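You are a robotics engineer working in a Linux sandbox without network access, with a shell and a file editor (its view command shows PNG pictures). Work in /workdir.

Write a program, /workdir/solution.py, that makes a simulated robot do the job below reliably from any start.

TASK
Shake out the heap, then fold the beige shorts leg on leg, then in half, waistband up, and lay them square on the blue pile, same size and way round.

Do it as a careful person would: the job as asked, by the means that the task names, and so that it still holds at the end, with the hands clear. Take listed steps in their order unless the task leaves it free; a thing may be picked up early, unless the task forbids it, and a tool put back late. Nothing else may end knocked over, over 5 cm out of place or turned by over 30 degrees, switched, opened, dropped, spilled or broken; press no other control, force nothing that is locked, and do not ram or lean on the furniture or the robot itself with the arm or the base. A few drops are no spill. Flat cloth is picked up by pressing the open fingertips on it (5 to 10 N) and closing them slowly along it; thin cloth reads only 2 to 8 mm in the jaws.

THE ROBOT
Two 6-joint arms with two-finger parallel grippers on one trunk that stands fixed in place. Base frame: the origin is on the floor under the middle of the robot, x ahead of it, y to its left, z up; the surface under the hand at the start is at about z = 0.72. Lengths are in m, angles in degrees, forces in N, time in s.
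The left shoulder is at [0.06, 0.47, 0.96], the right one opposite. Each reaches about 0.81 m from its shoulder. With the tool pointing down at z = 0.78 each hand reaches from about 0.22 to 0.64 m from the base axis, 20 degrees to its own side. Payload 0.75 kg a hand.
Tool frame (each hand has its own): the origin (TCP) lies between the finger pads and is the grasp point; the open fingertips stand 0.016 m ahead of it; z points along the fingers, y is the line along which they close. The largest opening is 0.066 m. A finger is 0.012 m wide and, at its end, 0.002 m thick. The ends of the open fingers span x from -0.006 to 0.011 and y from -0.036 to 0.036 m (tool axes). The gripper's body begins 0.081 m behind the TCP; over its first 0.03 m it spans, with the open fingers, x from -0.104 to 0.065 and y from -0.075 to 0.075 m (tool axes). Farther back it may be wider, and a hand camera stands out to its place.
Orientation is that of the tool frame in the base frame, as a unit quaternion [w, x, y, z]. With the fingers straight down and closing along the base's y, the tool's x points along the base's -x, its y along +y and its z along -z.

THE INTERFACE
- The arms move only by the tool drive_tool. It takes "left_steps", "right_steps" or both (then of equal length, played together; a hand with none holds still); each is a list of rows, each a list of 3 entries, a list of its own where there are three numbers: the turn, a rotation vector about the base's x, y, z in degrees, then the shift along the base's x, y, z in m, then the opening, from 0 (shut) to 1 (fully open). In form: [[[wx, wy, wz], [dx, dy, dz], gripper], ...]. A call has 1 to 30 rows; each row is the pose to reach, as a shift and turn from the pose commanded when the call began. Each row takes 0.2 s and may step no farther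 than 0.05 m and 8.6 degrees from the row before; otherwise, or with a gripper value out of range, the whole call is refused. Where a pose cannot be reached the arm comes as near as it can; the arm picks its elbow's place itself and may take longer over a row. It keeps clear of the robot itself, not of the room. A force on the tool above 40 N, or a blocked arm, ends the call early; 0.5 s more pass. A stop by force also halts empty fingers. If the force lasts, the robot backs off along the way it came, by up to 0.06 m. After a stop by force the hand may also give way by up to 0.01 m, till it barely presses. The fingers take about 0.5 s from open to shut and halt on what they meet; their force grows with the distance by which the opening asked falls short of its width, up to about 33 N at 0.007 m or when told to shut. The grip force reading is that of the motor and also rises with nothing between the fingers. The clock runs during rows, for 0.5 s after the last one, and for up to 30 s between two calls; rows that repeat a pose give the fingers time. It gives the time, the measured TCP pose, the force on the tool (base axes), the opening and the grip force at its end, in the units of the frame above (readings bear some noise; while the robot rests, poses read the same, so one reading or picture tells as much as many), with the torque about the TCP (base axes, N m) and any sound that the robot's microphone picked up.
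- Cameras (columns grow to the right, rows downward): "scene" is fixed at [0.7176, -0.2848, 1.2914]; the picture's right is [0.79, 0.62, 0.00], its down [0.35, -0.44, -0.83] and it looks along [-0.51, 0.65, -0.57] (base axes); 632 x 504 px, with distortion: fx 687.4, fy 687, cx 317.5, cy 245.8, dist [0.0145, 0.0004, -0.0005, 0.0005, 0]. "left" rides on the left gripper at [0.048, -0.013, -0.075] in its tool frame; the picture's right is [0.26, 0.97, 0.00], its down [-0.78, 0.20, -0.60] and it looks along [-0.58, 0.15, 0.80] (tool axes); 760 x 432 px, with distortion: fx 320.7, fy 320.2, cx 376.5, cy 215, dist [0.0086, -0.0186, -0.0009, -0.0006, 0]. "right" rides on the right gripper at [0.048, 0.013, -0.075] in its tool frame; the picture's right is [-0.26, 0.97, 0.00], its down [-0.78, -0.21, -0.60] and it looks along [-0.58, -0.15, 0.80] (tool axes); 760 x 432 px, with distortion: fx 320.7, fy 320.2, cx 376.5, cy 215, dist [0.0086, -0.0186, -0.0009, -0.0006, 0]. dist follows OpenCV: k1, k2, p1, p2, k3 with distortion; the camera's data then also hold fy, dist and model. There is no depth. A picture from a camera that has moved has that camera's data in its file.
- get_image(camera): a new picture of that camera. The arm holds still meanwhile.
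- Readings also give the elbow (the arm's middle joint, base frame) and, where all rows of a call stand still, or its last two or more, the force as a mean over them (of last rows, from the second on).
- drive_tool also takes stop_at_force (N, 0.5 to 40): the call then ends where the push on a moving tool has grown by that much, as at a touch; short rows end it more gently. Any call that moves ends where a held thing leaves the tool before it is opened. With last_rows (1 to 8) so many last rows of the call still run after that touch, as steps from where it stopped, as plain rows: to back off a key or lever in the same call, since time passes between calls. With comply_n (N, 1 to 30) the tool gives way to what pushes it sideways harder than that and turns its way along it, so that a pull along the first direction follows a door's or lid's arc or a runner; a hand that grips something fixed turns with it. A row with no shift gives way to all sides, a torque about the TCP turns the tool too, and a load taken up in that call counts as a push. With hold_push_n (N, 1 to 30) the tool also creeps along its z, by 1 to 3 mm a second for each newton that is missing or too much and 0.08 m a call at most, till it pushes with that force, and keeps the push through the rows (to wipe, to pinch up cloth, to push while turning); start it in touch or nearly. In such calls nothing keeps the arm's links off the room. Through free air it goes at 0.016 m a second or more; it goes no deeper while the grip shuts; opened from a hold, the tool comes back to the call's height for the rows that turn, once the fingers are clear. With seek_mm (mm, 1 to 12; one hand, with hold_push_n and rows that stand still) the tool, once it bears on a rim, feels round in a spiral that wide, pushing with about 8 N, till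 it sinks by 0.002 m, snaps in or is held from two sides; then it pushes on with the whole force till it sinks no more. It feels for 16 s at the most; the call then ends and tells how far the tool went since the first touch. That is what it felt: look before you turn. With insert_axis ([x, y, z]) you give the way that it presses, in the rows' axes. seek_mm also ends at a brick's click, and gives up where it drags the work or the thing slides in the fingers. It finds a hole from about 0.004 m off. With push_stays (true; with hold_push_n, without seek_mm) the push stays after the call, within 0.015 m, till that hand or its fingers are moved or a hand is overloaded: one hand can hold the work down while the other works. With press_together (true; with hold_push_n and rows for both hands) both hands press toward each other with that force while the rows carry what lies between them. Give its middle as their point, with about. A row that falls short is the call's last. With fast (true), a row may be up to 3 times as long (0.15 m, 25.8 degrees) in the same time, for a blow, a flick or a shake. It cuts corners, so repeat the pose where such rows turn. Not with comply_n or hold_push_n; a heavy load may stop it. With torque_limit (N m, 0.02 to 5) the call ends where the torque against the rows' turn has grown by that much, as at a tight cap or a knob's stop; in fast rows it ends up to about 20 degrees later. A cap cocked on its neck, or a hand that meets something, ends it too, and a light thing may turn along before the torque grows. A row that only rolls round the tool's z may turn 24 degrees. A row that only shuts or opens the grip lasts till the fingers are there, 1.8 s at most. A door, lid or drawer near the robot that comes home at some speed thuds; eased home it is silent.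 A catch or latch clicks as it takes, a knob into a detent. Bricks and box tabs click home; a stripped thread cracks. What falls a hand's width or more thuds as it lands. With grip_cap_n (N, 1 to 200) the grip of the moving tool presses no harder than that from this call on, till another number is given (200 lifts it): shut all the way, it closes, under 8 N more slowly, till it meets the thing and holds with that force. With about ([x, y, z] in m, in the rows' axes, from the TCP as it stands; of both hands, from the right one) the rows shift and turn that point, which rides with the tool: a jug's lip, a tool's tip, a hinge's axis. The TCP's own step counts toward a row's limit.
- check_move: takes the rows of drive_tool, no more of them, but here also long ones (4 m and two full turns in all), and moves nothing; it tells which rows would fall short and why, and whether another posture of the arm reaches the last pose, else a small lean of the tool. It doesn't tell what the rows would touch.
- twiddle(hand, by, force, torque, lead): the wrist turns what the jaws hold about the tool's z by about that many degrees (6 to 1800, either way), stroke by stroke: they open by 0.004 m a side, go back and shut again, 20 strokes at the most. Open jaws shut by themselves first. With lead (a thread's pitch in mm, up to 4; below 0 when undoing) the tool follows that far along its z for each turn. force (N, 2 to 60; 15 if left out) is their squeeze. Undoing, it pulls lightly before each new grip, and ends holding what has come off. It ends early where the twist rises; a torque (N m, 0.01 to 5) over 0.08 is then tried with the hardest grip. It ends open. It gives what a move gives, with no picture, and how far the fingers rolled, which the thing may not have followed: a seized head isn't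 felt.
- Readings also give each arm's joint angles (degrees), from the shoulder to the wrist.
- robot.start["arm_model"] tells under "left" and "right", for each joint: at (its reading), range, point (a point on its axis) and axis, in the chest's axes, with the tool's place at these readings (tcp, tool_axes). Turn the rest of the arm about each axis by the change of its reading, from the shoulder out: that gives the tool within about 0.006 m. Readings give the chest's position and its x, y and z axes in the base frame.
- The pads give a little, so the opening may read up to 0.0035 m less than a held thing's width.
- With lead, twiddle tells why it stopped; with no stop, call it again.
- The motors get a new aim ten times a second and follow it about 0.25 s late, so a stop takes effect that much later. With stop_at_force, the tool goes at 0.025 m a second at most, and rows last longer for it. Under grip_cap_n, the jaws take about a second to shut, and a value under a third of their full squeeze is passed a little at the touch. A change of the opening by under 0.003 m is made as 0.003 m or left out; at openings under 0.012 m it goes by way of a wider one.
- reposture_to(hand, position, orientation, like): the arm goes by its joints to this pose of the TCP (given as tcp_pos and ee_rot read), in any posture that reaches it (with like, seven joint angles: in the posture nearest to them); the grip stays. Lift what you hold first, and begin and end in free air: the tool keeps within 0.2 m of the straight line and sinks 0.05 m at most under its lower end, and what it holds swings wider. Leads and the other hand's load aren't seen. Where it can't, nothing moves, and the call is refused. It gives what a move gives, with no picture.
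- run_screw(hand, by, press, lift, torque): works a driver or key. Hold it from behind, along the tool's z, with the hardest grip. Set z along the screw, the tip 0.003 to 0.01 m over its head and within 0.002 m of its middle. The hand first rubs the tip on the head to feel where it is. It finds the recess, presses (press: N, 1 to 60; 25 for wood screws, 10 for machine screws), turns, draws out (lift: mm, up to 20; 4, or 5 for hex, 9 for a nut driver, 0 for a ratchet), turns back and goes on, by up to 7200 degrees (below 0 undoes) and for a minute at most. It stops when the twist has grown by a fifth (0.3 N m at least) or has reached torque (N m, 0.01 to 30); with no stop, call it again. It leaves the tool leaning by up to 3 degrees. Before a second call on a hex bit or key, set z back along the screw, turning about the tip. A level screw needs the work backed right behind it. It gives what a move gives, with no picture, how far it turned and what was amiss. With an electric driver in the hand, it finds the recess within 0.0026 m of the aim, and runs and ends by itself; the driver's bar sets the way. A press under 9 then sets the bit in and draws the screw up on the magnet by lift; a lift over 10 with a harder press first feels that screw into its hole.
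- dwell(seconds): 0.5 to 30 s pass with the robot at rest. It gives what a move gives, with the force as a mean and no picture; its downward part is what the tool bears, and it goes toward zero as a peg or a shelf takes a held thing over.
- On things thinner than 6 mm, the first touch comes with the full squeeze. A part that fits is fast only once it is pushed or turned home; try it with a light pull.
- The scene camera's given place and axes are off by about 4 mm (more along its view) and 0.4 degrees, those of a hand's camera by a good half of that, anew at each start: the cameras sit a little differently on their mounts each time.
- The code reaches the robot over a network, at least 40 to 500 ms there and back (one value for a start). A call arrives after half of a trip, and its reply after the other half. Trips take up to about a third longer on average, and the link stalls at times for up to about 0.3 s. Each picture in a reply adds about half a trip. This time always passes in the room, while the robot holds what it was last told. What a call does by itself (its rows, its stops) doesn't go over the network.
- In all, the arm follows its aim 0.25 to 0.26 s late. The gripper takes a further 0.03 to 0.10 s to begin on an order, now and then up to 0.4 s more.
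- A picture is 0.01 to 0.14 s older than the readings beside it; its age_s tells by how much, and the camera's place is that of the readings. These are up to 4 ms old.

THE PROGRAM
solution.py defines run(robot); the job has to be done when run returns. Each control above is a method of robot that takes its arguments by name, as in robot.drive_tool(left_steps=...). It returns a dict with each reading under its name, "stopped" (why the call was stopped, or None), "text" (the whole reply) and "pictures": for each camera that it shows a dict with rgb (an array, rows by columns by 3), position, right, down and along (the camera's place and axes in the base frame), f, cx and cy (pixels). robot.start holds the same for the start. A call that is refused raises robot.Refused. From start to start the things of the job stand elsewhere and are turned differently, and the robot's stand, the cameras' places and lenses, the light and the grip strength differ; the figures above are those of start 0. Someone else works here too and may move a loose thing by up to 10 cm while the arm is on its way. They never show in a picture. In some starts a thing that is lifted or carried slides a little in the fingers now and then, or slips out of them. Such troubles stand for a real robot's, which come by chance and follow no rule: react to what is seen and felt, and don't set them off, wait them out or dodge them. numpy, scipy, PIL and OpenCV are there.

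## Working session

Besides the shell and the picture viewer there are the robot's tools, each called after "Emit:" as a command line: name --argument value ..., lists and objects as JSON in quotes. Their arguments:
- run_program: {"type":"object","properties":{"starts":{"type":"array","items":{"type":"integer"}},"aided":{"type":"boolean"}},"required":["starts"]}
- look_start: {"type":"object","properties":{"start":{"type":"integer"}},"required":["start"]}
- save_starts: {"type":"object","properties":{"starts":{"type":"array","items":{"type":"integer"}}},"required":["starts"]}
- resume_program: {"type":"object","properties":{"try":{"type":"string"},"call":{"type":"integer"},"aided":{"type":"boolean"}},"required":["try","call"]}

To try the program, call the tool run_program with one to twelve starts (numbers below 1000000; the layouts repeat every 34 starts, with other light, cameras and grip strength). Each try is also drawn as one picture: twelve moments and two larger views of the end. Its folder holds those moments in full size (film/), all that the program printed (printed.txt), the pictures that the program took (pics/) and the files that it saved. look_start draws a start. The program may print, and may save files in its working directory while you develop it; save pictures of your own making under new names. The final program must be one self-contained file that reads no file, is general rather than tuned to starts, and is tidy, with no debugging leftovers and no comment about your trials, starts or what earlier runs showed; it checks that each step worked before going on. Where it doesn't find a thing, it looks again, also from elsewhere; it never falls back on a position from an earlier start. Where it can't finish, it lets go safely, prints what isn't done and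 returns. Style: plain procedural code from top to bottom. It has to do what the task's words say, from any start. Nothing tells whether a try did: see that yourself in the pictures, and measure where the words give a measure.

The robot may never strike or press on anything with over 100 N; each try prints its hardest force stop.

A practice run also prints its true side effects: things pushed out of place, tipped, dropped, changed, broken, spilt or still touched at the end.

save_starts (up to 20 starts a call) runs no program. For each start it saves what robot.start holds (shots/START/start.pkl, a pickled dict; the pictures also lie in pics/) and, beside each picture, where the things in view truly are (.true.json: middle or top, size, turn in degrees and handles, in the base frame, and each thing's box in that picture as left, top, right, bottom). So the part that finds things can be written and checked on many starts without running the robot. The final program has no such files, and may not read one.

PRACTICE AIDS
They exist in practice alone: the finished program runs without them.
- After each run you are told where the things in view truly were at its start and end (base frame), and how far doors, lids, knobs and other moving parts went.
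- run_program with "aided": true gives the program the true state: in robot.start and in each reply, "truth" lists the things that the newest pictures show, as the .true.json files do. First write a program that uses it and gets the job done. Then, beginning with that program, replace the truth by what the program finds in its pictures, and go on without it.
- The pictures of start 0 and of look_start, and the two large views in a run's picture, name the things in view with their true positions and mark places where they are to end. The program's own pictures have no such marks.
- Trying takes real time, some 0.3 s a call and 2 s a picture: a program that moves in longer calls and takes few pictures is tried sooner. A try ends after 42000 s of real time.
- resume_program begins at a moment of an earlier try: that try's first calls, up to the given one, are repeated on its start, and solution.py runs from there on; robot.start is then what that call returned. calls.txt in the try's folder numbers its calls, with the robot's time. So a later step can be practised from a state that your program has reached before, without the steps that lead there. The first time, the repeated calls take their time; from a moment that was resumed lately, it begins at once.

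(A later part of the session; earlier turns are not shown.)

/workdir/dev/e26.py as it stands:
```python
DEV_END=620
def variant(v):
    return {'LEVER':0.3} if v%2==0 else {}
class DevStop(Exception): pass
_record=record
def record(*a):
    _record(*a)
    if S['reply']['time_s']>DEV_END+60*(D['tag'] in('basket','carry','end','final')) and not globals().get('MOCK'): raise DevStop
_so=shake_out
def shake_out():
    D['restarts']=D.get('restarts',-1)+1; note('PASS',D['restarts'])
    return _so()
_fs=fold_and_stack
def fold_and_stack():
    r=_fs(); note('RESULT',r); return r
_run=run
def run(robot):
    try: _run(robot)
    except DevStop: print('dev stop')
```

```bash
cd /workdir/dev; wc -l a_arm.py b_see.py c_find.py d_job.py devlib.py e26.py; cat build.sh; cat d_job.py
```

```text
  259 a_arm.py
  276 b_see.py
  194 c_find.py
  802 d_job.py
   40 devlib.py
   19 e26.py
 1590 total
#!/bin/bash
cd /workdir; cat dev/a_arm.py dev/b_see.py dev/c_find.py dev/d_job.py dev/devlib.py dev/$1.py > solution.py; python3 -m py_compile solution.py


# ---------------------------------------------------------------- looking

def picture(h):
    reply = S['robot'].get_image(camera=h)
    record(h, reply)  # DEV
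    view = make_view(h, reply['pictures'][h])
    return settle(view) if 'board' in S['fit'] else view


def rest_way(h):
    p = np.array([0.33, 0.42 * SIDE[h], 1.08])
    return way(p, radial(h, p, 15, 60 * SIDE[h]), 1, 0.12, by_joints=True)


def look_way(h, xy, height, swing=0):
    """Waypoint from which the hand's camera sees xy from above, between its fingers."""
    for lean_to in azimuth(h, xy) + SIDE[h] * np.arange(swing, -41, -10):
        for lean in range(47, 100, 4):
            tool = orient(lean_to + 155 * SIDE[h], lean, lean_to)
            ray = tool.apply([-0.78, 0.13 * SIDE[h], 0.62])
            p = at(xy, TABLE) + ray * height / ray[2] - tool.apply([0.048, -0.013 * SIDE[h], -0.075])
            if reachable(h, p, tool, 0.025):
                return way(p, tool, 1, 0.12, by_joints=True)
    note('NO LOOK', h, xy)  # DEV
    return rest_way(h)


def look(targets, height, swings=(0,), parked=()):
    """Pictures from above of each hand's target."""
    views = []
    for swing in swings:
        ways = {h: [look_way(h, xy, height, swing)] for h, xy in targets.items()}
        move({**ways, **{h: [rest_way(h)] for h in parked}}, hold=1)
        views += [picture(h) for h in targets]
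    return views


def watch():
    """A picture of the pile and what lies beside it, from the right hand high on its own side."""
    wrist = at(SHOULDER['right'][:2] + 0.4 * towards(azimuth('right', S['pile'])), 1.38)
    tool = radial('right', wrist, 15 + np.degrees(np.arctan2(distance('right', S['pile']) - 0.53, 0.55)), -150)
    if (tool * S['right'][1].inv()).magnitude() > np.radians(5):
        move({'right': [way(wrist + HAND * tool.apply(UP), tool, 1, 0.12, by_joints=True)]}, hold=1)
    return picture('right')


def survey():
    """Looks round, calibrates the cameras and finds table, pile, heap and basket."""
    views = [make_view(h, start) for h, start in S['robot'].start['pictures'].items()]
    for rise in (0.0, 0.1):
        for x, y, z, lean, twist in SURVEY_POSES:
            move({h: [way([x, y * SIDE[h], z + rise], radial(h, [x, y * SIDE[h]], lean, twist * SIDE[h]), 1, 0.1)]
                  for h in HANDS}, hold=1)
            views += [picture(h) for h in HANDS]
        table = guess_table(views)
        if table is None:
            continue
        S['fit']['table'] = table
        calibrate(views, (0.15, 0.08, 0.04))
        pile = find_pile(views)
        if pile is None:
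            continue
        S['fit']['board'] = guess_board(views, fit_box(pile))
        calibrate(views, (0.04, 0.02))
        cloth, pile = find_cloth(views)[0], find_pile(views)
        if cloth is None or pile is None:
            continue
        S['pile'], S['middle'], S['basket'] = fit_box(pile), cells_of(cloth).mean(0), find_basket(views)
        S['shape'] = seen_from(place_of(S['pile']), outline(pile))
        S['clutter'] = np.zeros(MAP_SHAPE, bool) if S['basket'] is None else box_mask(S['basket'], 0.008)
        S['near'] = np.sort(box_corners(S['fit']['table'])[:, 0])[:2].mean()
        note('survey', S['near'], S['basket'], S['pile'], S['fit']['left'][6:].round(1), S['fit']['right'][6:].round(1))  # DEV
        return True
    return False


# ---------------------------------------------------------------- handling cloth

def touch_point(xy, tool, level=TABLE):
    """Where the TCP is when the fingertips touch this level at xy."""
    axes = tool.as_matrix()
    tip = TIP_DEPTH * axes[:, 2]
    return at(xy - tip[:2], level - tip[2] - min(0.011 * axes[2, 0], -0.006 * axes[2, 0]))


def clears_clutter(p, tool):
    """Whether the gripper keeps off what else stands on the table."""
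    body = p + tool.apply(GRIPPER)
    return not (sample(S['clutter'], body) & (body[:, 2] < TABLE + BASKET_HEIGHT + 0.005)).any()


def has_room(p, tool):
    """Whether the gripper and the wrist keep off the clutter and off the robot's own stand."""
    along = tool.apply(UP)[0]
    return p[0] - 0.07 * along > NEAREST and p[0] - 0.29 * along > NEAREST - 0.08 and clears_clutter(p, tool)


def clears_left_arm(left, p, tool):
    """Whether the right gripper keeps to the right of the left arm in its pose left."""
    wrist = (left[0] - 0.27 * left[1].apply(UP))[:2]
    body = p + tool.apply([[0, 0, -HAND], [-0.085, 0, -0.11]])
    return seen_from(np.r_[wrist, azimuth('left', wrist)], body[:, :2])[:, 1].max() < -0.095


def pinch_tool(h, places, yaws, leeway=30, best_lean=0, left=None):
    """The tool with level fingertips and about the best lean that reaches the places, its pads about along one of yaws."""
    choices = [(abs(off) * 20 / max(leeway, 1) + abs(lean - best_lean) + 25 * rank, yaw + off, lean)
               for rank, yaw in enumerate(yaws) for off in range(-leeway, leeway + 1, 10) for lean in range(-36, 46, 4)]
    for _, yaw, lean in sorted(choices):
        tool = orient(yaw, lean, yaw if abs(wrap(yaw - azimuth(h, places[0]))) < 90 else yaw + 180)
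        if all(has_room(p, tool) and reachable(h, p - 0.01 * UP, tool, 0.012) and (not left or clears_left_arm(left, p, tool))
               for p in (touch_point(xy, tool) for xy in places)):
            return tool
    return None


def edge_bite(h, point, outward, yaws, **limits):
    """A pinch over an edge: one finger pins the cloth, the other sweeps in from beside it."""
    start = point + outward * (HALF_OPENING - BITE)
    places = [start, start - outward * SWEEP]
    return places + [pinch_tool(h, places, yaws, **limits)]


def ridge_bite(h, edge, outward, yaw, inset, offs=range(0, 91, 10), left=None):
    """A pinch of all layers next to an edge: both fingers stand on the cloth, with the pads as near yaw as the arm allows."""
    for off in offs:
        place = edge - outward * max(inset, MARGIN + HALF_OPENING * towards(off)[1])
        tool = pinch_tool(h, [place], [yaw - SIDE[h] * off], 0, left=left)
        if tool is not None:
            break
    return [place, place - 0.002 * outward, tool]


def corner_bite(h, corner, facing, depth, **limits):
    """A pinch across the tip of a corner."""
    inward = unit(sum(corner['edges']))
    place = corner['point'] + inward * (depth + corner['blunt'])
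    return [place, place + 0.003 * inward, pinch_tool(h, [place], [heading(inward) + facing], 50, **limits)]


def holds(hands, least=0.0005, most=0.035):
    return all(least < S['reply'][h + '_width'] < most for h in hands)


def has_time():
    """Whether it is early enough to shake the shorts out once more."""
    return S['reply']['time_s'] < PATIENCE


def press(touch):
    """Sinks the fingertips of each hand onto its touch point till they push on the cloth."""
    for h in touch:
        S['sent'][h] = reading(h)
    push = {'hold': 5, 'tries': 1, 'hold_push_n': PUSH, 'insert_axis': [0, 0, -1]}
    if not move({h: [way(touch[h] + 0.004 * UP, rows=3)] for h in touch}, **push):
        move({h: [way(rows=3)] for h in touch}, **push)
    report('press', touch)  # DEV
    for h in touch:
        S[h][0] = at(S[h][0], measured(h)[0][2] - 0.005)
        S['sent'][h] = with_errors(h, *S[h][:2], -1)


def pinch(bites, cloth=None, opening=1.0, trust=1.0, level=TABLE):
    """Presses the open fingertips down and closes them; a bite is where they land, where they meet, and the tool."""
    if any(tool is None for _, _, tool in bites.values()):
        note('no tool', {h: b[0].round(3) for h, b in bites.items()})  # DEV
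        return False
    S['facing'].update({h: 90 * np.sign(tool.apply([-1, 0, 0])[1]) for h, (_, _, tool) in bites.items()})
    touch = {h: touch_point(start - SKID * towards(azimuth(h, start)), tool, level) for h, (start, _, tool) in bites.items()}
    ways = {}
    for h, (_, _, tool) in bites.items():
        back = -tool.apply(UP) if cloth is not None and tool.apply([1, 0, 0])[2] < 0 else UP
        above = way(touch[h] + 0.09 * back + 0.08 * UP, tool, 1, 0.11, by_joints=True)
        ways[h] = [above if turn == h else way() for turn in bites] + [way(touch[h] + 0.09 * back)]
    if not move(ways):
        return False
    tag('hover')  # DEV
    for h in bites if cloth is not None else ():
        shift = cloth_shift(picture(h), cloth, bites[h][0])
        if shift is None:
            return False
        touch[h][:2] += trust * shift
    move({h: [way(touch[h] + 0.055 * UP, grip=opening), way(touch[h] + 0.025 * UP)] for h in bites})
    report('low', bites)  # DEV
    press(touch)
    meet = {h: S[h][0] + at(end - start, 0) for h, (start, end, _) in bites.items()}
    move({h: [way(meet[h], grip=0.15, rows=5), way(meet[h] + 0.006 * UP, grip=0)] for h in bites}, hold=1, grip_cap_n=200)
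    report('shut', bites)  # DEV
    move({h: [way(meet[h] + 0.012 * UP, grip=0), way(rows=2), way(meet[h] + 0.05 * UP, rows=2)] for h in bites},
         grip_cap_n=SQUEEZE)
    report('lift', bites)  # DEV
    if not holds(bites, 0.0012):
        release(bites)
        return False
    return True


def release(hands, away=np.zeros(2), rise=0.0):
    """Opens the fingers, and on leaving wipes what stood up between them down towards away."""
    ways = {}
    for h in hands:
        p, tool = S[h][:2]
        ways[h] = []
        for far, up, grip, rows in ((0.01, 0.002 + rise, 0.55, 3), (0.04, 0.01 + rise, 0.55, 3), (0.048, 0.05, 0.55, 2),
                                    (0.03, 0.13, 1, 2)):
            pose = np.maximum(p + at(far * away, up), [min(p[0], NEAREST + 0.01), -1, 0]), tool
            if not (reachable(h, *pose) and clears_clutter(*pose)):
                pose = carry(h, pose[0] + GRIP_DEPTH * tool.apply(UP), tool_yaw(h), lean=30)['pose'][:2]
            ways[h].append(way(*pose, grip, rows=rows))
    move(ways, grip_cap_n=200)


def set_back(hands, shift=np.zeros(2)):
    """Lowers what was just pinched onto the table again, and lets go."""
    move({h: [way(S[h][0] + at(shift, -0.035), rows=3)] for h in hands})
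    release(hands)


def pinch_layers(bites, cloth, thickness):
    """Pinches, and again with a hand whose jaws read too thin or too thick; whether they read thick enough in the end."""
    for attempt, depth in enumerate((0.0, 0.004, 0.011, 0.018)):
        amiss = {h: [point + depth * (not holds([h], BULKY)) * unit(end - start) for point in (start, end)] + [tool]
                 for h, (start, end, tool) in bites.items() if not holds([h], thickness, BULKY if attempt < 3 else 0.035)}
        if not amiss:
            break
        held = [h for h in amiss if holds([h])]
        if held:
            set_back(held)
        pinch(amiss, cloth if len(amiss) == len(bites) else None)
    return holds(bites, thickness)


def carry(h, tip, yaw, step=0.048, lean=0):
    """Waypoint that brings the fingertips to tip, or as far above it as the clutter asks for."""
    for rise in np.arange(0, 0.13, 0.01):
        p, tool = reach_pose(h, np.r_[max(tip[0], STAND), tip[1], tip[2] + rise], yaw, lean)
        if all(clears_clutter(p + at(0.02 * towards(angle), -0.012), tool) for angle in range(0, 360, 90)):
            break
    return way(p, tool, step=step)


def tool_yaw(h):
    """The yaw that the hand's tool would have if it stood upright, counted on from the arm's own heading."""
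    _, _, z, w = (S[h][1] * DOWN.inv()).as_quat()
    return azimuth(h, S[h][0]) + wrap(2 * np.degrees(np.arctan2(z, w)) - azimuth(h, S[h][0]))


def dangle(xy, z, step, twist=-80, swing=-30):
    """Waypoint for the left hand while the shorts hang from it."""
    return way(*reach_pose('left', at(xy, z), azimuth('left', xy) + twist, 42, swing), step=step, by_joints=True)


def shake(hands, times, hold=1):
    move({h: [way(S[h][0] - 0.1 * k * UP, step=0.12) for _ in range(times) for k in (1, 0)] for h in hands}, hold=hold)
    report('shake', hands)  # DEV
    return holds(hands)


def carry_between(span, stations):
    """Carries an edge between the hands; a station is its middle, its yaw, the row length and the tools' lean."""
    move({h: [carry(h, middle + at(SIDE[h] * span / 2 * towards(yaw + 90), 0), yaw + S['facing'][h], step, lean)
              for middle, yaw, step, lean in stations] for h in HANDS})
    return holds(HANDS)


def fling(lane):
    """Shakes the shorts by their waistband, swings them out along the lane and draws them back to its start."""
    far = max((s for s in np.arange(0.2, 0.42, 0.01)
               if all(distance(h, within(lane, (s, SIDE[h] * WAIST_SPAN / 2))) < FARTHEST for h in HANDS)), default=0.2)
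    stroke = np.interp(far, (0.25, 0.33), (0.35, 0.3))
    track = [(far - stroke, 1.31, 0.08, 57), (far, 1.27, stroke / 2.9, 66), (far + 0.008, 1.265, 0.1, 66),
             (far + 0.008, 1.16, 0.12, 63), (far - 0.03, 1.06, 0.12, 54), (0.13, 0.86, 0.07, 27), (0.03, 0.77, 0.045, 0),
             (0, TABLE + 0.012, 0.03, 0)]
    stations = [(at(within(lane, (s, 0)), z), lane[2], step, lean) for s, z, step, lean in track]
    if not (carry_between(WAIST_SPAN - 0.05, [([0.36, lane[1], 1.0], 0, 0.06, 30)])
            and carry_between(WAIST_SPAN, stations[:1]) and shake(HANDS, 3, 2)):
        return False
    note('fling', lane, float(far))  # DEV
    return carry_between(WAIST_SPAN, stations[1:])


def free_lane():
    """The place from which the table is free for the open shorts, between the pile and the basket."""
    pile, basket = box_corners(S['fit']['board'])[2, 1], cells_of(S['clutter'])[:, 1].max(initial=-1)
    return np.array([max(0.31, S['near'] + 0.08), min(pile - 0.225, np.clip(basket + 0.19, 0.03, 0.07)), 5])


def put_down():
    """Shakes out what the hands still hold and draws it down onto the table; marks the held point as the next to take."""
    lane, held = free_lane(), [h for h in HANDS if holds([h])]
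    if len(held) == 2:
        span = np.linalg.norm(fingertip('left') - fingertip('right'))
        carry_between(span, [(at(within(lane, (0.12, 0)), 1.0), 0, 0.06, 33)])
        release(['right'])
    for h in held[:1]:
        points = [at(within(lane, (s, -0.04)), TABLE + z) for s, z in CORNER_TRACK]
        move({OTHER[h]: [rest_way(OTHER[h])]})
        move({h: [carry(h, at(fingertip(h), max(fingertip(h)[2], 1.05)), tool_yaw(h)), carry(h, points[0], tool_yaw(h), 0.08)]})
        shake([h], 2)
        move({h: [carry(h, p, tool_yaw(h), 0.06) for p in points[1:]]})
        S['tip'], S['middle'] = (fingertip(h)[:2], -towards(lane[2])), within(lane, (0.16, 0))
        release([h], -towards(lane[2]))


# ---------------------------------------------------------------- making room

def mark_basket(place):
    S['basket'][[0, 1, 4]] = place
    S['clutter'] = box_mask(S['basket'], 0.008)
< truncated lines 322-527 >
...5, -0.02), (0.335, -0.25), (0, -0.25)])
        margins = np.r_[clearance(room, place, [(0, 0), (0.34, 0), (0.34, -0.2), (0.26, -0.31), (0, -0.3)]),
                        near_right[0] - NEAREST, 0.77 - distance('left', far_left), 0.77 - distance('right', far_right)]
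        return np.exp(-margins / 0.02).sum() + (steer / 25) ** 2 + (astray / 12) ** 2 + length

    return min((np.array([x, y, turn]) for x in np.arange(0.28, 0.52, 0.015) for y in np.arange(0.04, 0.46, 0.015)
                for turn in range(-45, 11, 5)), key=cost)


def hang_and_lay(span, track, lane, lean):
    """Lifts the line between the hands till both halves hang from it, then lays them down along the lane to its start."""
    tips = [fingertip(h)[:2] for h in HANDS]
    here = np.r_[np.mean(tips, 0), heading(tips[0] - tips[1]) - 90]
    S['facing'] = {h: tool_yaw(h) - here[2] for h in HANDS}
    turning = np.linspace(here, np.r_[within(lane, (0.2 * np.sign(track[0][0]), 0)), lane[2]], 5)
    rising = [(at(turning[1], 0.97), turning[1, 2], 0.05, lean)] + [(at(p, 1.17), p[2], 0.07, 0) for p in turning[2:]]
    if not (carry_between(span, rising) and shake(HANDS, 2, 2)):
        return False
    report('hung'); note('span', float(span), float(np.linalg.norm(fingertip('left') - fingertip('right'))))  # DEV
    scale = min(1, (within(lane, (0, span / 2))[0] - STAND) / max(-track[0][0] * towards(lane[2])[0], CELL))
    return carry_between(span, [(at(within(lane, (scale * s, 0)), TABLE + z), lane[2], step, lean) for s, z, step in track])


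def take_inseams(waist, down):
    """The right hand draws the waistband up till the left one can pinch both legs; gives how far from their hems it did."""
    across = towards(heading(down) + 90)
    for x, height in PULLS:
        tag('gap%d' % PULLS.index((x, height)))  # DEV
        top = waist + (x - waist[0]) * down
        hem = top + np.sqrt((RISE + LEG - 0.06) ** 2 - height ** 2) * down
        move({'right': [carry('right', at(xy, TABLE + height), tool_yaw('right'), 0.035) for xy in ((S['right'][0][:2] + top) / 2, top)]})
        report('pull', ['right'])  # DEV
        if not holds(['right']):
            break
        views = look({'left': hem - 0.027 * down}, 0.41, (10,))
        cloth, bare = find_cloth(views)
        if cloth is None:
            continue
        seam = find_inseam(views[0], edge_point(cloth, hem, down, 0.07), down)
        ends = np.array([edge_point(cloth, seam + side * across, down) for side in (0.04, -0.04)])
        inset = HEM + np.ptp(ends @ down) / 2
        line = ends.mean(0) - inset * down + np.outer(np.arange(-0.04, 0.041, CELL), across)
        gap = line[sample(bare, line)]
        middle = (gap if len(gap) else line).mean(0)
        note('inseams', ends.mean(0), float(height), seam, middle, len(gap) * CELL, 'hem', seen_from(np.r_[hem, heading(down)], middle))  # DEV
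        if len(gap) * CELL > WIDEST_GAP:
            continue
        if pinch({'left': [middle, middle - 0.002 * down, pinch_tool('left', [middle], [heading(down)], 20)]}):
            if holds(['left'], BOTH_HEMS, BULKY if (x, height) in PULLS[:2] else 0.035):
                return inset + np.ptp(ends @ down) / 4
            set_back(['left'])
    return None


def fold_legs(cloth, waist, down, length):
    """Takes the shorts up by their centre line, so that leg falls on leg, and lays them down; gives where."""
    bite = ridge_bite('right', waist + 0.004 * towards(heading(down) + 90), -down, heading(down), 0.042)
    if not pinch_layers({'right': bite}, cloth, WHOLE_BAND):
        return None
    length -= (fingertip('right')[:2] - waist) @ down
    inset = take_inseams(waist, down)
    if inset is None:
        return None
    span, place = length - inset, doubled_place()
    lane = np.r_[within(place, (LEG - inset - span / 2 - 0.007, 0.044)), place[2] - 90]
    if not hang_and_lay(span + SLACK, LEG_TRACK, lane, 0):
        return None
    report('laid'); note('place', place)  # DEV
    S['tip'], S['middle'] = (within(place, DOUBLED[-1]), towards(place[2] + 135)), within(place, (-0.06, 0.14))
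    release(HANDS, towards(place[2] - 90), 0.004)
    return place


def fold_bites(ends, place):
    """The bites at both ends of the fold line; the left hand turns aside so that the right one has its pads along it."""
    across, yaw = towards(place[2] + 90), place[2] - 90
    inners = [ridge_bite('left', ends[0], -across, yaw, MARGIN, [off]) for off in range(0, 57, 8)]
    for offs in ((0, 10), (20,), (30,), range(40, 91, 10)):
        for inner in (bite for bite in inners if bite[2] is not None):
            left = touch_point(inner[0] + 0.012 * across, inner[2]), inner[2]
            outer = ridge_bite('right', ends[1], across, yaw, 0.046, offs, left)
            if outer[2] is not None:
                dev_bites(inner, outer)  # DEV
                return {'left': inner, 'right': outer}
    return None


def take_fold_line(planned):
    """The hands pinch all layers at both ends of the line that halves the doubled shorts, if these lie neatly."""
    for attempt in range(2):
        tag('doubled')  # DEV
        cloth, _ = find_cloth(look(dict(zip(HANDS, within(planned, [(0.09, 0.19), (-0.26, 0.15)]))), 0.55 + 0.04 * attempt))
        if cloth is None:
            continue
        place = fold_corner(cloth & ~S['clutter'], planned)
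        ends = [edge_point(cloth, within(place, end), towards(place[2] + side))
                for end, side in (((-SLANT, 0), -90), ((SLANT, 0.27), 90))]
        note('doubled', place, seen_from(place, ends), 'true', seen_from(place, np.array(dev_corners())[:, :2]))  # DEV
        note('misfit', float(doubled_misfit(cloth, place)))  # DEV
        bites = fold_bites(ends, place)
        if bites is None or doubled_misfit(cloth, place) > CRUMPLED and has_time():
            return False
        if pinch_layers(bites, cloth, BOTH_LEGS) or holds(HANDS):
            return True
        for h in HANDS:
            if holds([h]):
                set_back([h])
    return False


def lay_in_half():
    """Lets the shorts fall in half from the fold line between the hands, and lays them down, waistband on top; gives where."""
    span, place = np.linalg.norm(fingertip('left') - fingertip('right')), folded_place()
    if not hang_and_lay(span + SLACK / 2, HALF_TRACK, np.r_[within(place, (0, -0.135)), place[2]], 33):
        return None
    report('over'); note('place', place)  # DEV
    S['tip'], S['middle'] = (within(place, (RISE, -0.18)), towards(place[2] - 20)), within(place, (0.13, -0.14))
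    release(['right'], towards(place[2] - 135), 0.004)
    return place


def see_folded(corner):
    """Where the folded shorts lie, whose corner the left hand holds, how far their outline is off the pile's, and their map."""
    tag('folded')  # DEV
    hand = np.r_[fingertip('left')[:2], corner[2]]
    guess = np.r_[within(hand, S['pile'][2:4] * [0.5, -0.5] - [0.03, -0.04]), corner[2]]
    behind_hand = box_mask(np.r_[within(hand, (0, 0.1)), 0.28, 0.4, corner[2]])
    for height in (0.56, 0.62):
        views = look({'right': S['middle'] + [0.02, 0.03]}, height)
        cloth, place = find_cloth(views)[0], find_shape(views, guess, hand[:2], 1)
        if cloth is not None:
            note('folded', place, 'grip', seen_from(place, hand[:2]), float(misfit(cloth, within(place, S['shape']), behind_hand))); truth('folded')  # DEV
            return place, misfit(cloth, within(place, S['shape']), behind_hand), cloth
    return guess, np.inf, None


def fold_half(doubled):
    """Folds the doubled shorts in half, once more if they land untidily; gives where they lie and whether they are neat."""
    if not take_fold_line(doubled):
        return None, False
    for attempt in range(2):
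        corner = lay_in_half()
        if corner is None:
            return None, False
        place, astray, cloth = see_folded(corner)
        astray = dev_astray(astray, attempt)  # DEV
        if astray < UNTIDY or attempt or cloth is None:
            break
        edge = edge_point(cloth, within(place, (-S['pile'][2] / 2, -0.07)), -towards(place[2]))
        if not pinch({'right': edge_bite('right', edge, -towards(place[2]), [place[2] + 90])}):
            break
    return place, astray < UNTIDY


# ---------------------------------------------------------------- stacking

def see_pile():
    """Finds where the pile's top is now; whether it was seen."""
    tag('pile')  # DEV
    guess = place_of(S['pile'])
    for swing in (SWING / 2, 0, SWING):
        kind = top_view(look({'left': guess[:2]}, 0.58, (swing,), ['right'])[0], TABLE + PILE_HEIGHT - 0.005)
        seen = np.float32(np.isin(kind, (BLUE, GREY_BLUE))) - (kind == GREEN) - np.float32(0.8) * (kind == TAN)
        place = best_fit(seen, S['shape'], guess, guess[:2], 0.3, 60)
        note('pile', place - guess, float(seen[polygon_mask(within(place, S['shape']))].mean()))  # DEV
        if seen[polygon_mask(within(place, S['shape']))].mean() > 0.4:
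            S['pile'][[0, 1, 4]] = place
            S['fit']['board'][:2] += (place - guess)[:2]
            return True
    return False


def tow_path(lead, place, jerk=0):
    """Where to draw the point lead so that the cloth trails from place onto the pile: the places on the way, and the miss."""
    grip, goal = seen_from(place, lead), place_of(S['pile']) + SPRING_BACK
    arm = grip - HEAVIEST
    trail = np.linalg.norm(arm) + 0.007 / np.linalg.norm(arm)

    def follow(x):
        points, turns = [lead], [place[2] + jerk * min(x[0] / 0.2, 1)]
        for steer in np.interp(np.linspace(0, 5, 20), range(6), x[1:]):
            points.append(points[-1] + x[0] / 20 * towards(turns[-1] + heading(arm) + steer))
            turns.append(turns[-1] + x[0] / 20 * (np.degrees(towards(steer)[1] / trail) + DRIFT))
        last = np.r_[within(np.r_[points[-1], turns[-1]], -grip), turns[-1]]
        return np.c_[points, turns], (last - goal) * [1, 1, 0.003]

    length = np.linalg.norm((goal - place)[:2]) + 0.01
    best = least_squares(lambda x: np.r_[follow(x)[1] / 0.003, x / [0.3, 60, 60, 60, 50, 35, 25]], np.r_[length, np.zeros(6)],
                         bounds=([0] + [-60] * 6, [1.7 * length + 0.05] + [60] * 6), x_scale=[0.1] + [20] * 6, max_nfev=30)
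    track, miss = follow(best.x)
    return track, np.linalg.norm(miss)


def tow(place):
    """Draws the folded shorts onto the pile by what the left hand holds, steering by the right hand's camera."""
    slope, grip = depth_in(box_mask(S['pile'])), seen_from(place, fingertip('left')[:2])
    yaw, lag = tool_yaw('left') - place[2], np.zeros(2)
    tag('carry')  # DEV
    for step, rows in enumerate((5, 5, 6, 7, 9, 13, 20)):
        lead = fingertip('left')[:2]
        track, miss = tow_path(lead, place, JERK * (step == 0))
        if np.linalg.norm(track[-1, :2] - lead) < 0.005 or not holds(['left']):
            break
        stops = track[rows:0:-max(1, int(0.035 / np.linalg.norm(track[1, :2] - lead)))][::-1]
        heights = TABLE + np.interp(sample(slope, stops), (-0.12, -0.06), (0.035, PILE_HEIGHT + LIFT))
        move({'left': [carry('left', at(stop[:2] + lag, z), yaw + stop[2]) for stop, z in zip(stops, heights)]})
        hand = np.r_[fingertip('left')[:2], stops[-1, 2]]
        lag = np.clip(lag + (stops[-1] - hand)[:2], -0.012, 0.012)
        place = find_shape([watch()], np.r_[within(hand, -grip), hand[2]], hand[:2], 4, lifted=True)
        note('towed', float(miss), 'aim', stops[-1], 'hand', fingertip('left'), 'seen', place, 'grip', seen_from(place, hand[:2]))  # DEV
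    move({'left': [carry('left', at(fingertip('left')[:2] + lag, TABLE + PILE_HEIGHT + 0.024), yaw + place[2], 0.02)]})
    release(['left'], towards(place[2] + 165), 0.004)
    return place


def towing_bite(place):
    """The left hand's pinch over the fold, next to the left edge of the folded shorts."""
    corner = within(place, S['pile'][2:4] * [-0.5, 0.5] - [0, 0.04])
    return edge_bite('left', corner, -towards(place[2]), [place[2] + 90, place[2] - 90])


def stack(place):
    """Brings the folded shorts square onto the pile; gives None when they lie there, else what is amiss."""
    if seen_from(place, fingertip('left')[:2]) @ [-1, 1] < LEVER and towing_bite(place)[2] is not None:
        note('REGRIP')  # DEV
        release(['left'], towards(place[2] + 165), 0.004)
    for attempt in range(4):
        if holds(['left']):
            place = tow(place)
        tag('end')  # DEV
        views = look({'left': place[:2]}, 0.56, (SWING, 0), ['right'])
        place = find_shape(views, place, place[:2], 0.3)
        miss = np.abs(seen_from(place_of(S['pile']), within(place, S['shape'])) - S['shape']).max()
        note('stacked', place - place_of(S['pile']), float(miss), TR.get('folded blue shorts', {}).get('centre')); truth('end')  # DEV
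        if miss < NEAT:
            blue = np.all([top_view(view, TABLE + PILE_HEIGHT / 2) == BLUE for view in views], axis=0)
            return 'the blue pile has shifted' if blobs(blue & box_mask(S['pile'], 0.12) & ~box_mask(S['pile'], 0.02)) else None
        bite = towing_bite(place)
        if attempt == 3 or tow_path(bite[1], place)[1] > 0.4 * miss:
            break
        pinch({'left': bite}, level=TABLE + (PILE_HEIGHT + 0.01) * sample(box_mask(S['pile'], 0.015), bite[1]))
    return 'the folded shorts lie %.1f cm off the pile' % (100 * miss)


# ---------------------------------------------------------------- the job

def fold_and_stack():
    """Gives None when the shorts lie folded on the pile, else what is left undone."""
    while has_time():
        flat = shake_out()
        doubled = fold_legs(*flat) if flat else None
        place, neat = fold_half(doubled) if doubled is not None and see_pile() else (None, False)
        if neat:
            return stack(place)
        if place is not None and not has_time():
            return stack(place) or 'the shorts lie on the pile, but they are not folded neatly'
        put_down()
    return 'the shorts could not be folded neatly, and they are not on the pile'


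def do_job():
    """Gives a list of what is left undone."""
    if not survey():
        return ['the table, the pile or the heap was not found, so the shorts are neither folded nor stacked']
    if S['basket'] is None:
        return [fold_and_stack()]
    home = place_of(S['basket'])
    slide_basket(far_corner())
    undone = [fold_and_stack()]
    see_basket()
    if not slide_basket(home):
        undone.append('the basket was not seen back in its place')
    return undone


def run(robot):
    S.update(robot=robot, reply=robot.start, tip=None, facing={},
             fit={'scene': np.zeros(6), 'left': np.zeros(12), 'right': np.zeros(12)})
    S['sent'] = {h: reading(h) for h in HANDS}
    for h in HANDS:
        S[h] = measured(h) + [1.0]
    dev_start()  # DEV
    undone = do_job()
    move({h: [rest_way(h)] for h in HANDS})
    for what in filter(None, undone):
        print('Not done: %s.' % what)
```

```bash
cd /workdir/dev; cat a_arm.py
```

```text
import re

import cv2
import numpy as np
from scipy.optimize import least_squares
from scipy.spatial.transform import Rotation as Rot

HANDS = ('left', 'right')
SIDE = {'left': 1, 'right': -1}
OTHER = {'left': 'right', 'right': 'left'}
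SHOULDER = {h: np.array([0.06, 0.47 * SIDE[h], 0.96]) for h in HANDS}
UPPER_ARM, FOREARM, HAND, ELBOW_OFFSET = 0.3059, 0.30, 0.20, 11.3
TIP_DEPTH, GRIP_DEPTH, HALF_OPENING = 0.016, 0.012, 0.033
GRIPPER = [(x, side * y, z) for side in (1, -1) for x, y, z in
           ((0, 0.01, 0.015), (0, 0.04, -0.03), (0, 0.08, -0.07), (-0.105, 0.04, -0.07), (0.075, 0.04, -0.07))]
DOWN = Rot.from_quat([0, 1, 0, 0])
TABLE = 0.72
BOARD_THICKNESS, PILE_HEIGHT, BASKET_HEIGHT = 0.008, 0.04, 0.09
UP, BACK = np.array([0.0, 0.0, 1.0]), np.array([-0.9, 0.0])
CELL, MAP_ORIGIN, MAP_SHAPE = 0.002, np.array([0.08, -0.7]), (880, 480)
GREEN, TAN, BLUE, GREY_BLUE, HIDDEN = 1, 2, 3, 4, 5
OPEN_FINGERS = (((0, 135), (280, 113), (280, 150), (135, 432), (0, 432)),
                ((473, 195), (488, 167), (700, 275), (760, 290), (760, 432), (524, 432)))
SHUT_FINGERS = (((700, 432), (696, 305), (540, 246), (481, 212), (380, 146), (253, 190), (177, 172), (115, 250), (105, 432)),)
SURVEY_POSES = ((0.35, 0.4, 1.12, 15, -80), (0.32, 0.22, 1.15, 5, 0), (0.35, 0.42, 1.12, 15, 80),
                (0.42, 0.48, 1.15, 30, 165), (0.42, 0.15, 1.13, 38, 165))
SWING, STAND, NEAREST, FARTHEST = 40, 0.155, 0.255, 0.695
PUSH, SQUEEZE, WALL_GRIP = 9, 14, 20
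BITE, SWEEP, MARGIN, HEM = 0.04, 0.025, 0.019, 0.035
ONE_CORNER, WHOLE_BAND, BOTH_HEMS, BOTH_LEGS, BULKY = 0.0042, 0.0036, 0.003, 0.0046, 0.01
INSET, SKID, SLACK, WIDEST_GAP = 0.018, 0.005, 0.02, 0.036
WAIST_SPAN, LIFT = 0.365, 0.045
RISE, LEG, SLANT, ROLL, LEVER = 0.278, 0.2, 0.017, 0.008, 0.19
HEAVIEST, DRIFT, JERK, SPRING_BACK = np.array([-0.028, 0]), -9, -4, np.array([0.007, 0.012, 2])
DOUBLED = np.array([(-0.275, 0.004), (-0.1, -0.003), (0.08, 0), (0.197, 0.012), (0.215, 0.275), (0.08, 0.277), (0, 0.268),
                    (-0.12, 0.242), (-0.26, 0.196)])
HANDIEST = np.array([0.575, 0.105, 103])
PULLS = ((0.19, 0.132), (0.17, 0.165), (0.16, 0.2), (0.16, 0.24))
LEG_TRACK = ((-0.355, 0.34, 0.06), (-0.35, 0.29, 0.025), (-0.235, 0.195, 0.075), (-0.14, 0.085, 0.075), (-0.07, 0.05, 0.04),
             (0, 0.028, 0.04))
HALF_TRACK = ((0.335, 0.325, 0.06), (0.325, 0.275, 0.025), (0.275, 0.215, 0.045), (0.18, 0.116, 0.05), (0.14, 0.075, 0.06),
              (0.07, 0.05, 0.04), (0, 0.028, 0.04))
CORNER_TRACK = ((0.12, 0.61), (0.33, 0.43), (0.3, 0.23), (0.14, 0.07), (0.03, 0.02))
FAN_TRACK = (((-0.033, 0.295), 1.37, 1.5, 0.1), ((-0.043, 0.32), 1.26, 1, 0.08), ((0.06, 0.04), 1.09, 0, 0.07),
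             ((0.1, -0.072), 1.02, 0, 0.06), ((0.2, -0.077), 0.95, 0, 0.05), ((0.275, -0.07), 0.875, 0, 0.04))
PEELING = (((0.285, 0.03), (-0.01, -0.075), 0.4), ((0.25, 0.16), (0.02, -0.11), 0.43), ((0.16, 0.26), (0.02, -0.11), 0.43))
NEAT, UNTIDY, CRUMPLED, PATIENCE = 0.025, 0.034, 0.06, 900

S = {}


# ---------------------------------------------------------------- geometry

def wrap(angle):
    return (angle + 180) % 360 - 180


def heading(v):
    return np.degrees(np.arctan2(v[1], v[0]))


def towards(angle):
    return np.array([np.cos(np.radians(angle)), np.sin(np.radians(angle))])


def unit(v):
    return np.asarray(v, float) / (np.linalg.norm(v, axis=-1, keepdims=True) + 1e-12)


def at(xy, z):
    return np.array([xy[0], xy[1], z], float)


def within(place, points):
    """Points given along and to the left of a place (x, y, heading), in the base frame."""
    return place[:2] + np.asarray(points) @ np.array([towards(place[2]), towards(place[2] + 90)])


def seen_from(place, points):
    """Points of the base frame, along and to the left of a place."""
    return (np.asarray(points) - place[:2]) @ np.array([towards(place[2]), towards(place[2] + 90)]).T


def turn_z(angle):
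    return Rot.from_euler('z', angle, degrees=True)


def orient(yaw, lean=0, lean_to=0):
    """Tool pointing down, its -x along yaw, then tipped so that it points towards lean_to."""
    return Rot.from_rotvec(np.radians(lean) * at(towards(lean_to - 90), 0)) * turn_z(yaw) * DOWN


def azimuth(h, p):
    return heading(np.asarray(p)[:2] - SHOULDER[h][:2])


def distance(h, p):
    return np.linalg.norm(np.asarray(p)[:2] - SHOULDER[h][:2])


def radial(h, p, lean=0, twist=0):
    """Tool leaning outward in the plane of the arm."""
    return orient(azimuth(h, p) + twist, lean, azimuth(h, p))


def forward(h, q):
    """Tool position and rotation matrix from pan, lift, elbow, roll, pitch and twist."""
    upper, fore, wrist = Rot.from_euler('ZYZ', [[q[0], q[1] + ELBOW_OFFSET, 0], [q[0], q[1] + q[2], 0], q[3:]],
                                        degrees=True).as_matrix()
    tool = fore @ wrist
    return SHOULDER[h] + upper[:, 2] * UPPER_ARM + fore[:, 2] * FOREARM + tool[:, 2] * HAND, tool


def inverse(h, p, tool):
    """The joint angles of a pose, and the wrist's place as seen from the shoulder."""
    wrist = np.asarray(p) - HAND * tool.apply(UP) - SHOULDER[h]
    d = np.clip(np.linalg.norm(wrist), 0.1, 0.6)
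    bend = 180 - np.degrees(np.arccos((UPPER_ARM ** 2 + FOREARM ** 2 - d * d) / (2 * UPPER_ARM * FOREARM)))
    lift = np.degrees(np.arctan2(np.hypot(*wrist[:2]), wrist[2])
                      - np.arccos((UPPER_ARM ** 2 + d * d - FOREARM ** 2) / (2 * UPPER_ARM * d)))
    fore = Rot.from_euler('ZY', [heading(wrist), lift + bend], degrees=True)
    roll, pitch, twist = (fore.inv() * tool).as_euler('ZYZ', degrees=True)
    if abs(roll) > 100:
        roll, pitch, twist = wrap(roll + 180), -pitch, wrap(twist + 180)
    return np.array([heading(wrist), lift - ELBOW_OFFSET, bend + ELBOW_OFFSET, roll, pitch, twist]), wrist


def reachable(h, p, tool, spare=0.0):
    """Whether the arm takes this pose with some room left in every joint."""
    q, wrist = inverse(h, p, tool)
    _, lift, _, roll, pitch, twist = q - S['fit'][h][6:]
    out = np.hypot(*wrist[:2]) + spare
    return (0.13 < np.hypot(out, wrist[2]) < 0.592 and out > 0.08 and lift < 68
            and abs(roll) < 85 and 12 < pitch < 120 and abs(twist) < 168)


def reach_pose(h, tip, yaw, least_lean=0, swing=0):
    """Pose with the fingertips at tip and the least lean; tip gives way, upward or inward, if no lean reaches it."""
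    tip = np.array(tip, float)
    twist = np.clip(yaw - azimuth(h, tip), -160, 160)
    if tip[0] < NEAREST and tip[2] < 0.85 and least_lean == 0:
        tool = orient(azimuth(h, tip) + twist, min(45, (NEAREST - tip[0]) / 0.0013), 180)
        return tip - GRIP_DEPTH * tool.apply(UP), tool
    for _ in range(70):
        most_lean = max(least_lean, int(np.interp(tip[2], (0.755, 0.85), (48, 90))))
        for lean in [*range(least_lean, most_lean + 1, 3), *range(least_lean - 3, -1, -3)]:
            tool = orient(azimuth(h, tip) + twist, lean, azimuth(h, tip) + swing)
            p = tip - GRIP_DEPTH * tool.apply(UP)
            if reachable(h, p, tool, 0.012):
                return p, tool
        outward = towards(azimuth(h, tip)) * np.sign(distance(h, tip) - 0.4)
        tip += 0.008 * (UP if tip[2] < 0.8 and distance(h, tip) > 0.4 else at(-outward, 0))
    return p, tool


def with_errors(h, p, tool, sign):
    """A pose as read turned into the true one (sign 1), or the other way round (sign -1)."""
    q = inverse(h, p, tool)[0]
    before, after = forward(h, q), forward(h, q + sign * S['fit'][h][6:])
    return [p + after[0] - before[0], Rot.from_matrix(after[1] @ before[1].T) * tool]


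# ---------------------------------------------------------------- moving

def reading(h):
    w, x, y, z = S['reply'][h + '_ee_rot']
    return [np.array(S['reply'][h + '_tcp_pos']), Rot.from_quat([x, y, z, w])]


def measured(h):
    return with_errors(h, *reading(h), 1)


def fingertip(h):
    p, tool = measured(h)
    return p + GRIP_DEPTH * tool.apply(UP)


def between(h, a, b, s, by_joints):
    """Pose part way from a to b, either by the joints or straight with the tool turning along with the arm."""
    grip = a[2] + (b[2] - a[2]) * s
    if by_joints:
        ends = [inverse(h, *e[:2])[0] for e in (a, b)]
        p, axes = forward(h, ends[0] + (ends[1] - ends[0]) * s)
        return [p, Rot.from_matrix(axes), grip]
    ends = [(turn_z(-azimuth(h, e[0])) * e[1] * DOWN.inv()).as_euler('YXZ') for e in (a, b)]
    p = a[0] + (b[0] - a[0]) * s
    return [p, turn_z(azimuth(h, p)) * Rot.from_euler('YXZ', ends[0] + (ends[1] - ends[0]) * s) * DOWN, grip]


def row_sizes(paths):
    return np.array([(np.linalg.norm(a[0] - b[0]), np.degrees((a[1] * b[1].inv()).magnitude()))
                     for rows in paths for a, b in zip(rows, rows[1:])])


def way(p=None, tool=None, grip=None, step=0.048, rows=1, by_joints=False):
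    """A waypoint; what is left out stays as it is. step is the longest row, rows their least number."""
    return {'pose': [None if p is None else np.array(p, float), tool, grip], 'step': step, 'rows': rows,
            'by_joints': by_joints}


def plan(ways):
    """The poses to send for these waypoints, row by row, and the row at which each waypoint is reached."""
    path, arrivals = {h: [S['sent'][h][:2] + S[h][2:]] for h in ways}, []
    for points in zip(*ways.values()):
        goal, least = {}, 1
        for h, w in zip(ways, points):
            w['pose'] = pose = [old if new is None else new for old, new in zip(S[h], w['pose'])]
            least = max(least, w['rows'], int(np.ceil(np.linalg.norm(pose[0] - S[h][0]) / w['step'] - 1e-6)))
            S[h], goal[h] = list(pose), with_errors(h, *pose[:2], -1) + pose[2:]
        for count in range(least, least + 60):
            shares = np.arange(count + 1) / count
            if not arrivals and any(w['by_joints'] for w in points):
                shares = np.r_[0, np.linspace(0.35 / count, 1, count + 1)]
            part = {h: [between(h, path[h][-1], goal[h], s, w['by_joints'] or count > least + 20) for s in shares]
                    for h, w in zip(ways, points)}
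            if (row_sizes(part.values()) < [0.14, 24]).all():
                break
        for h in ways:
            path[h] += part[h][1:]
        arrivals.append(len(path[h]) - 1)
    return path, arrivals


def has_arrived(h, pose):
    p, tool = reading(h)
    return np.linalg.norm(p - pose[0]) < 0.022 and (tool * pose[1].inv()).magnitude() < np.radians(8)


def move(ways, hold=0, tries=3, **options):
    """Drives each hand through its waypoints, all in step; after a stop it goes on more slowly. False if it fell short."""
    path, arrivals = plan(ways)
    path = {h: rows + rows[-1:] * hold for h, rows in path.items()}
    fast = {'fast': True} if (row_sizes(path.values()) > [0.0498, 8.5]).any() else {}
    for first in range(0, arrivals[-1] + hold, 30):
        steps = {h + '_steps': [[np.degrees((r[1] * rows[first][1].inv()).as_rotvec()).round(4).tolist(),
                                 (r[0] - rows[first][0]).round(6).tolist(), float(np.clip(r[2], 0, 1))]
                                for r in rows[first + 1:first + 31]] for h, rows in path.items()}
        try:
            reply = S['reply'] = S['robot'].drive_tool(**steps, **fast, **options)
        except S['robot'].Refused:
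            import traceback; note('REFUSED', traceback.format_exc()[-200:])  # DEV
            for h, rows in path.items():
                S[h], S['sent'][h] = measured(h) + rows[first][2:], rows[first]
            return False
        short = ' '.join(str(reply[key]) for key in reply if 'reach' in key)
        if reply['stopped'] or short and not all(has_arrived(h, rows[:first + 31][-1]) for h, rows in path.items()):
            note('STOPPED', reply['stopped'], short, arrivals)  # DEV
            row = first + int((re.findall(r'row (\d+)', reply['stopped'] or short) + [1])[0])
            for h in ways:
                S[h], S['sent'][h] = measured(h) + path[h][row][2:], reading(h)
            done = int(np.searchsorted(arrivals[:-1], row)) + bool(short)
            if tries == 1 or done == len(arrivals):
                return False
            rest = {h: [dict(w, step=min(w['step'], 0.04)) for w in points[done:]] for h, points in ways.items()}
            return move(rest, hold, tries - 1, **options)
    S['sent'].update({h: rows[-1] for h, rows in path.items()})
    return True
```

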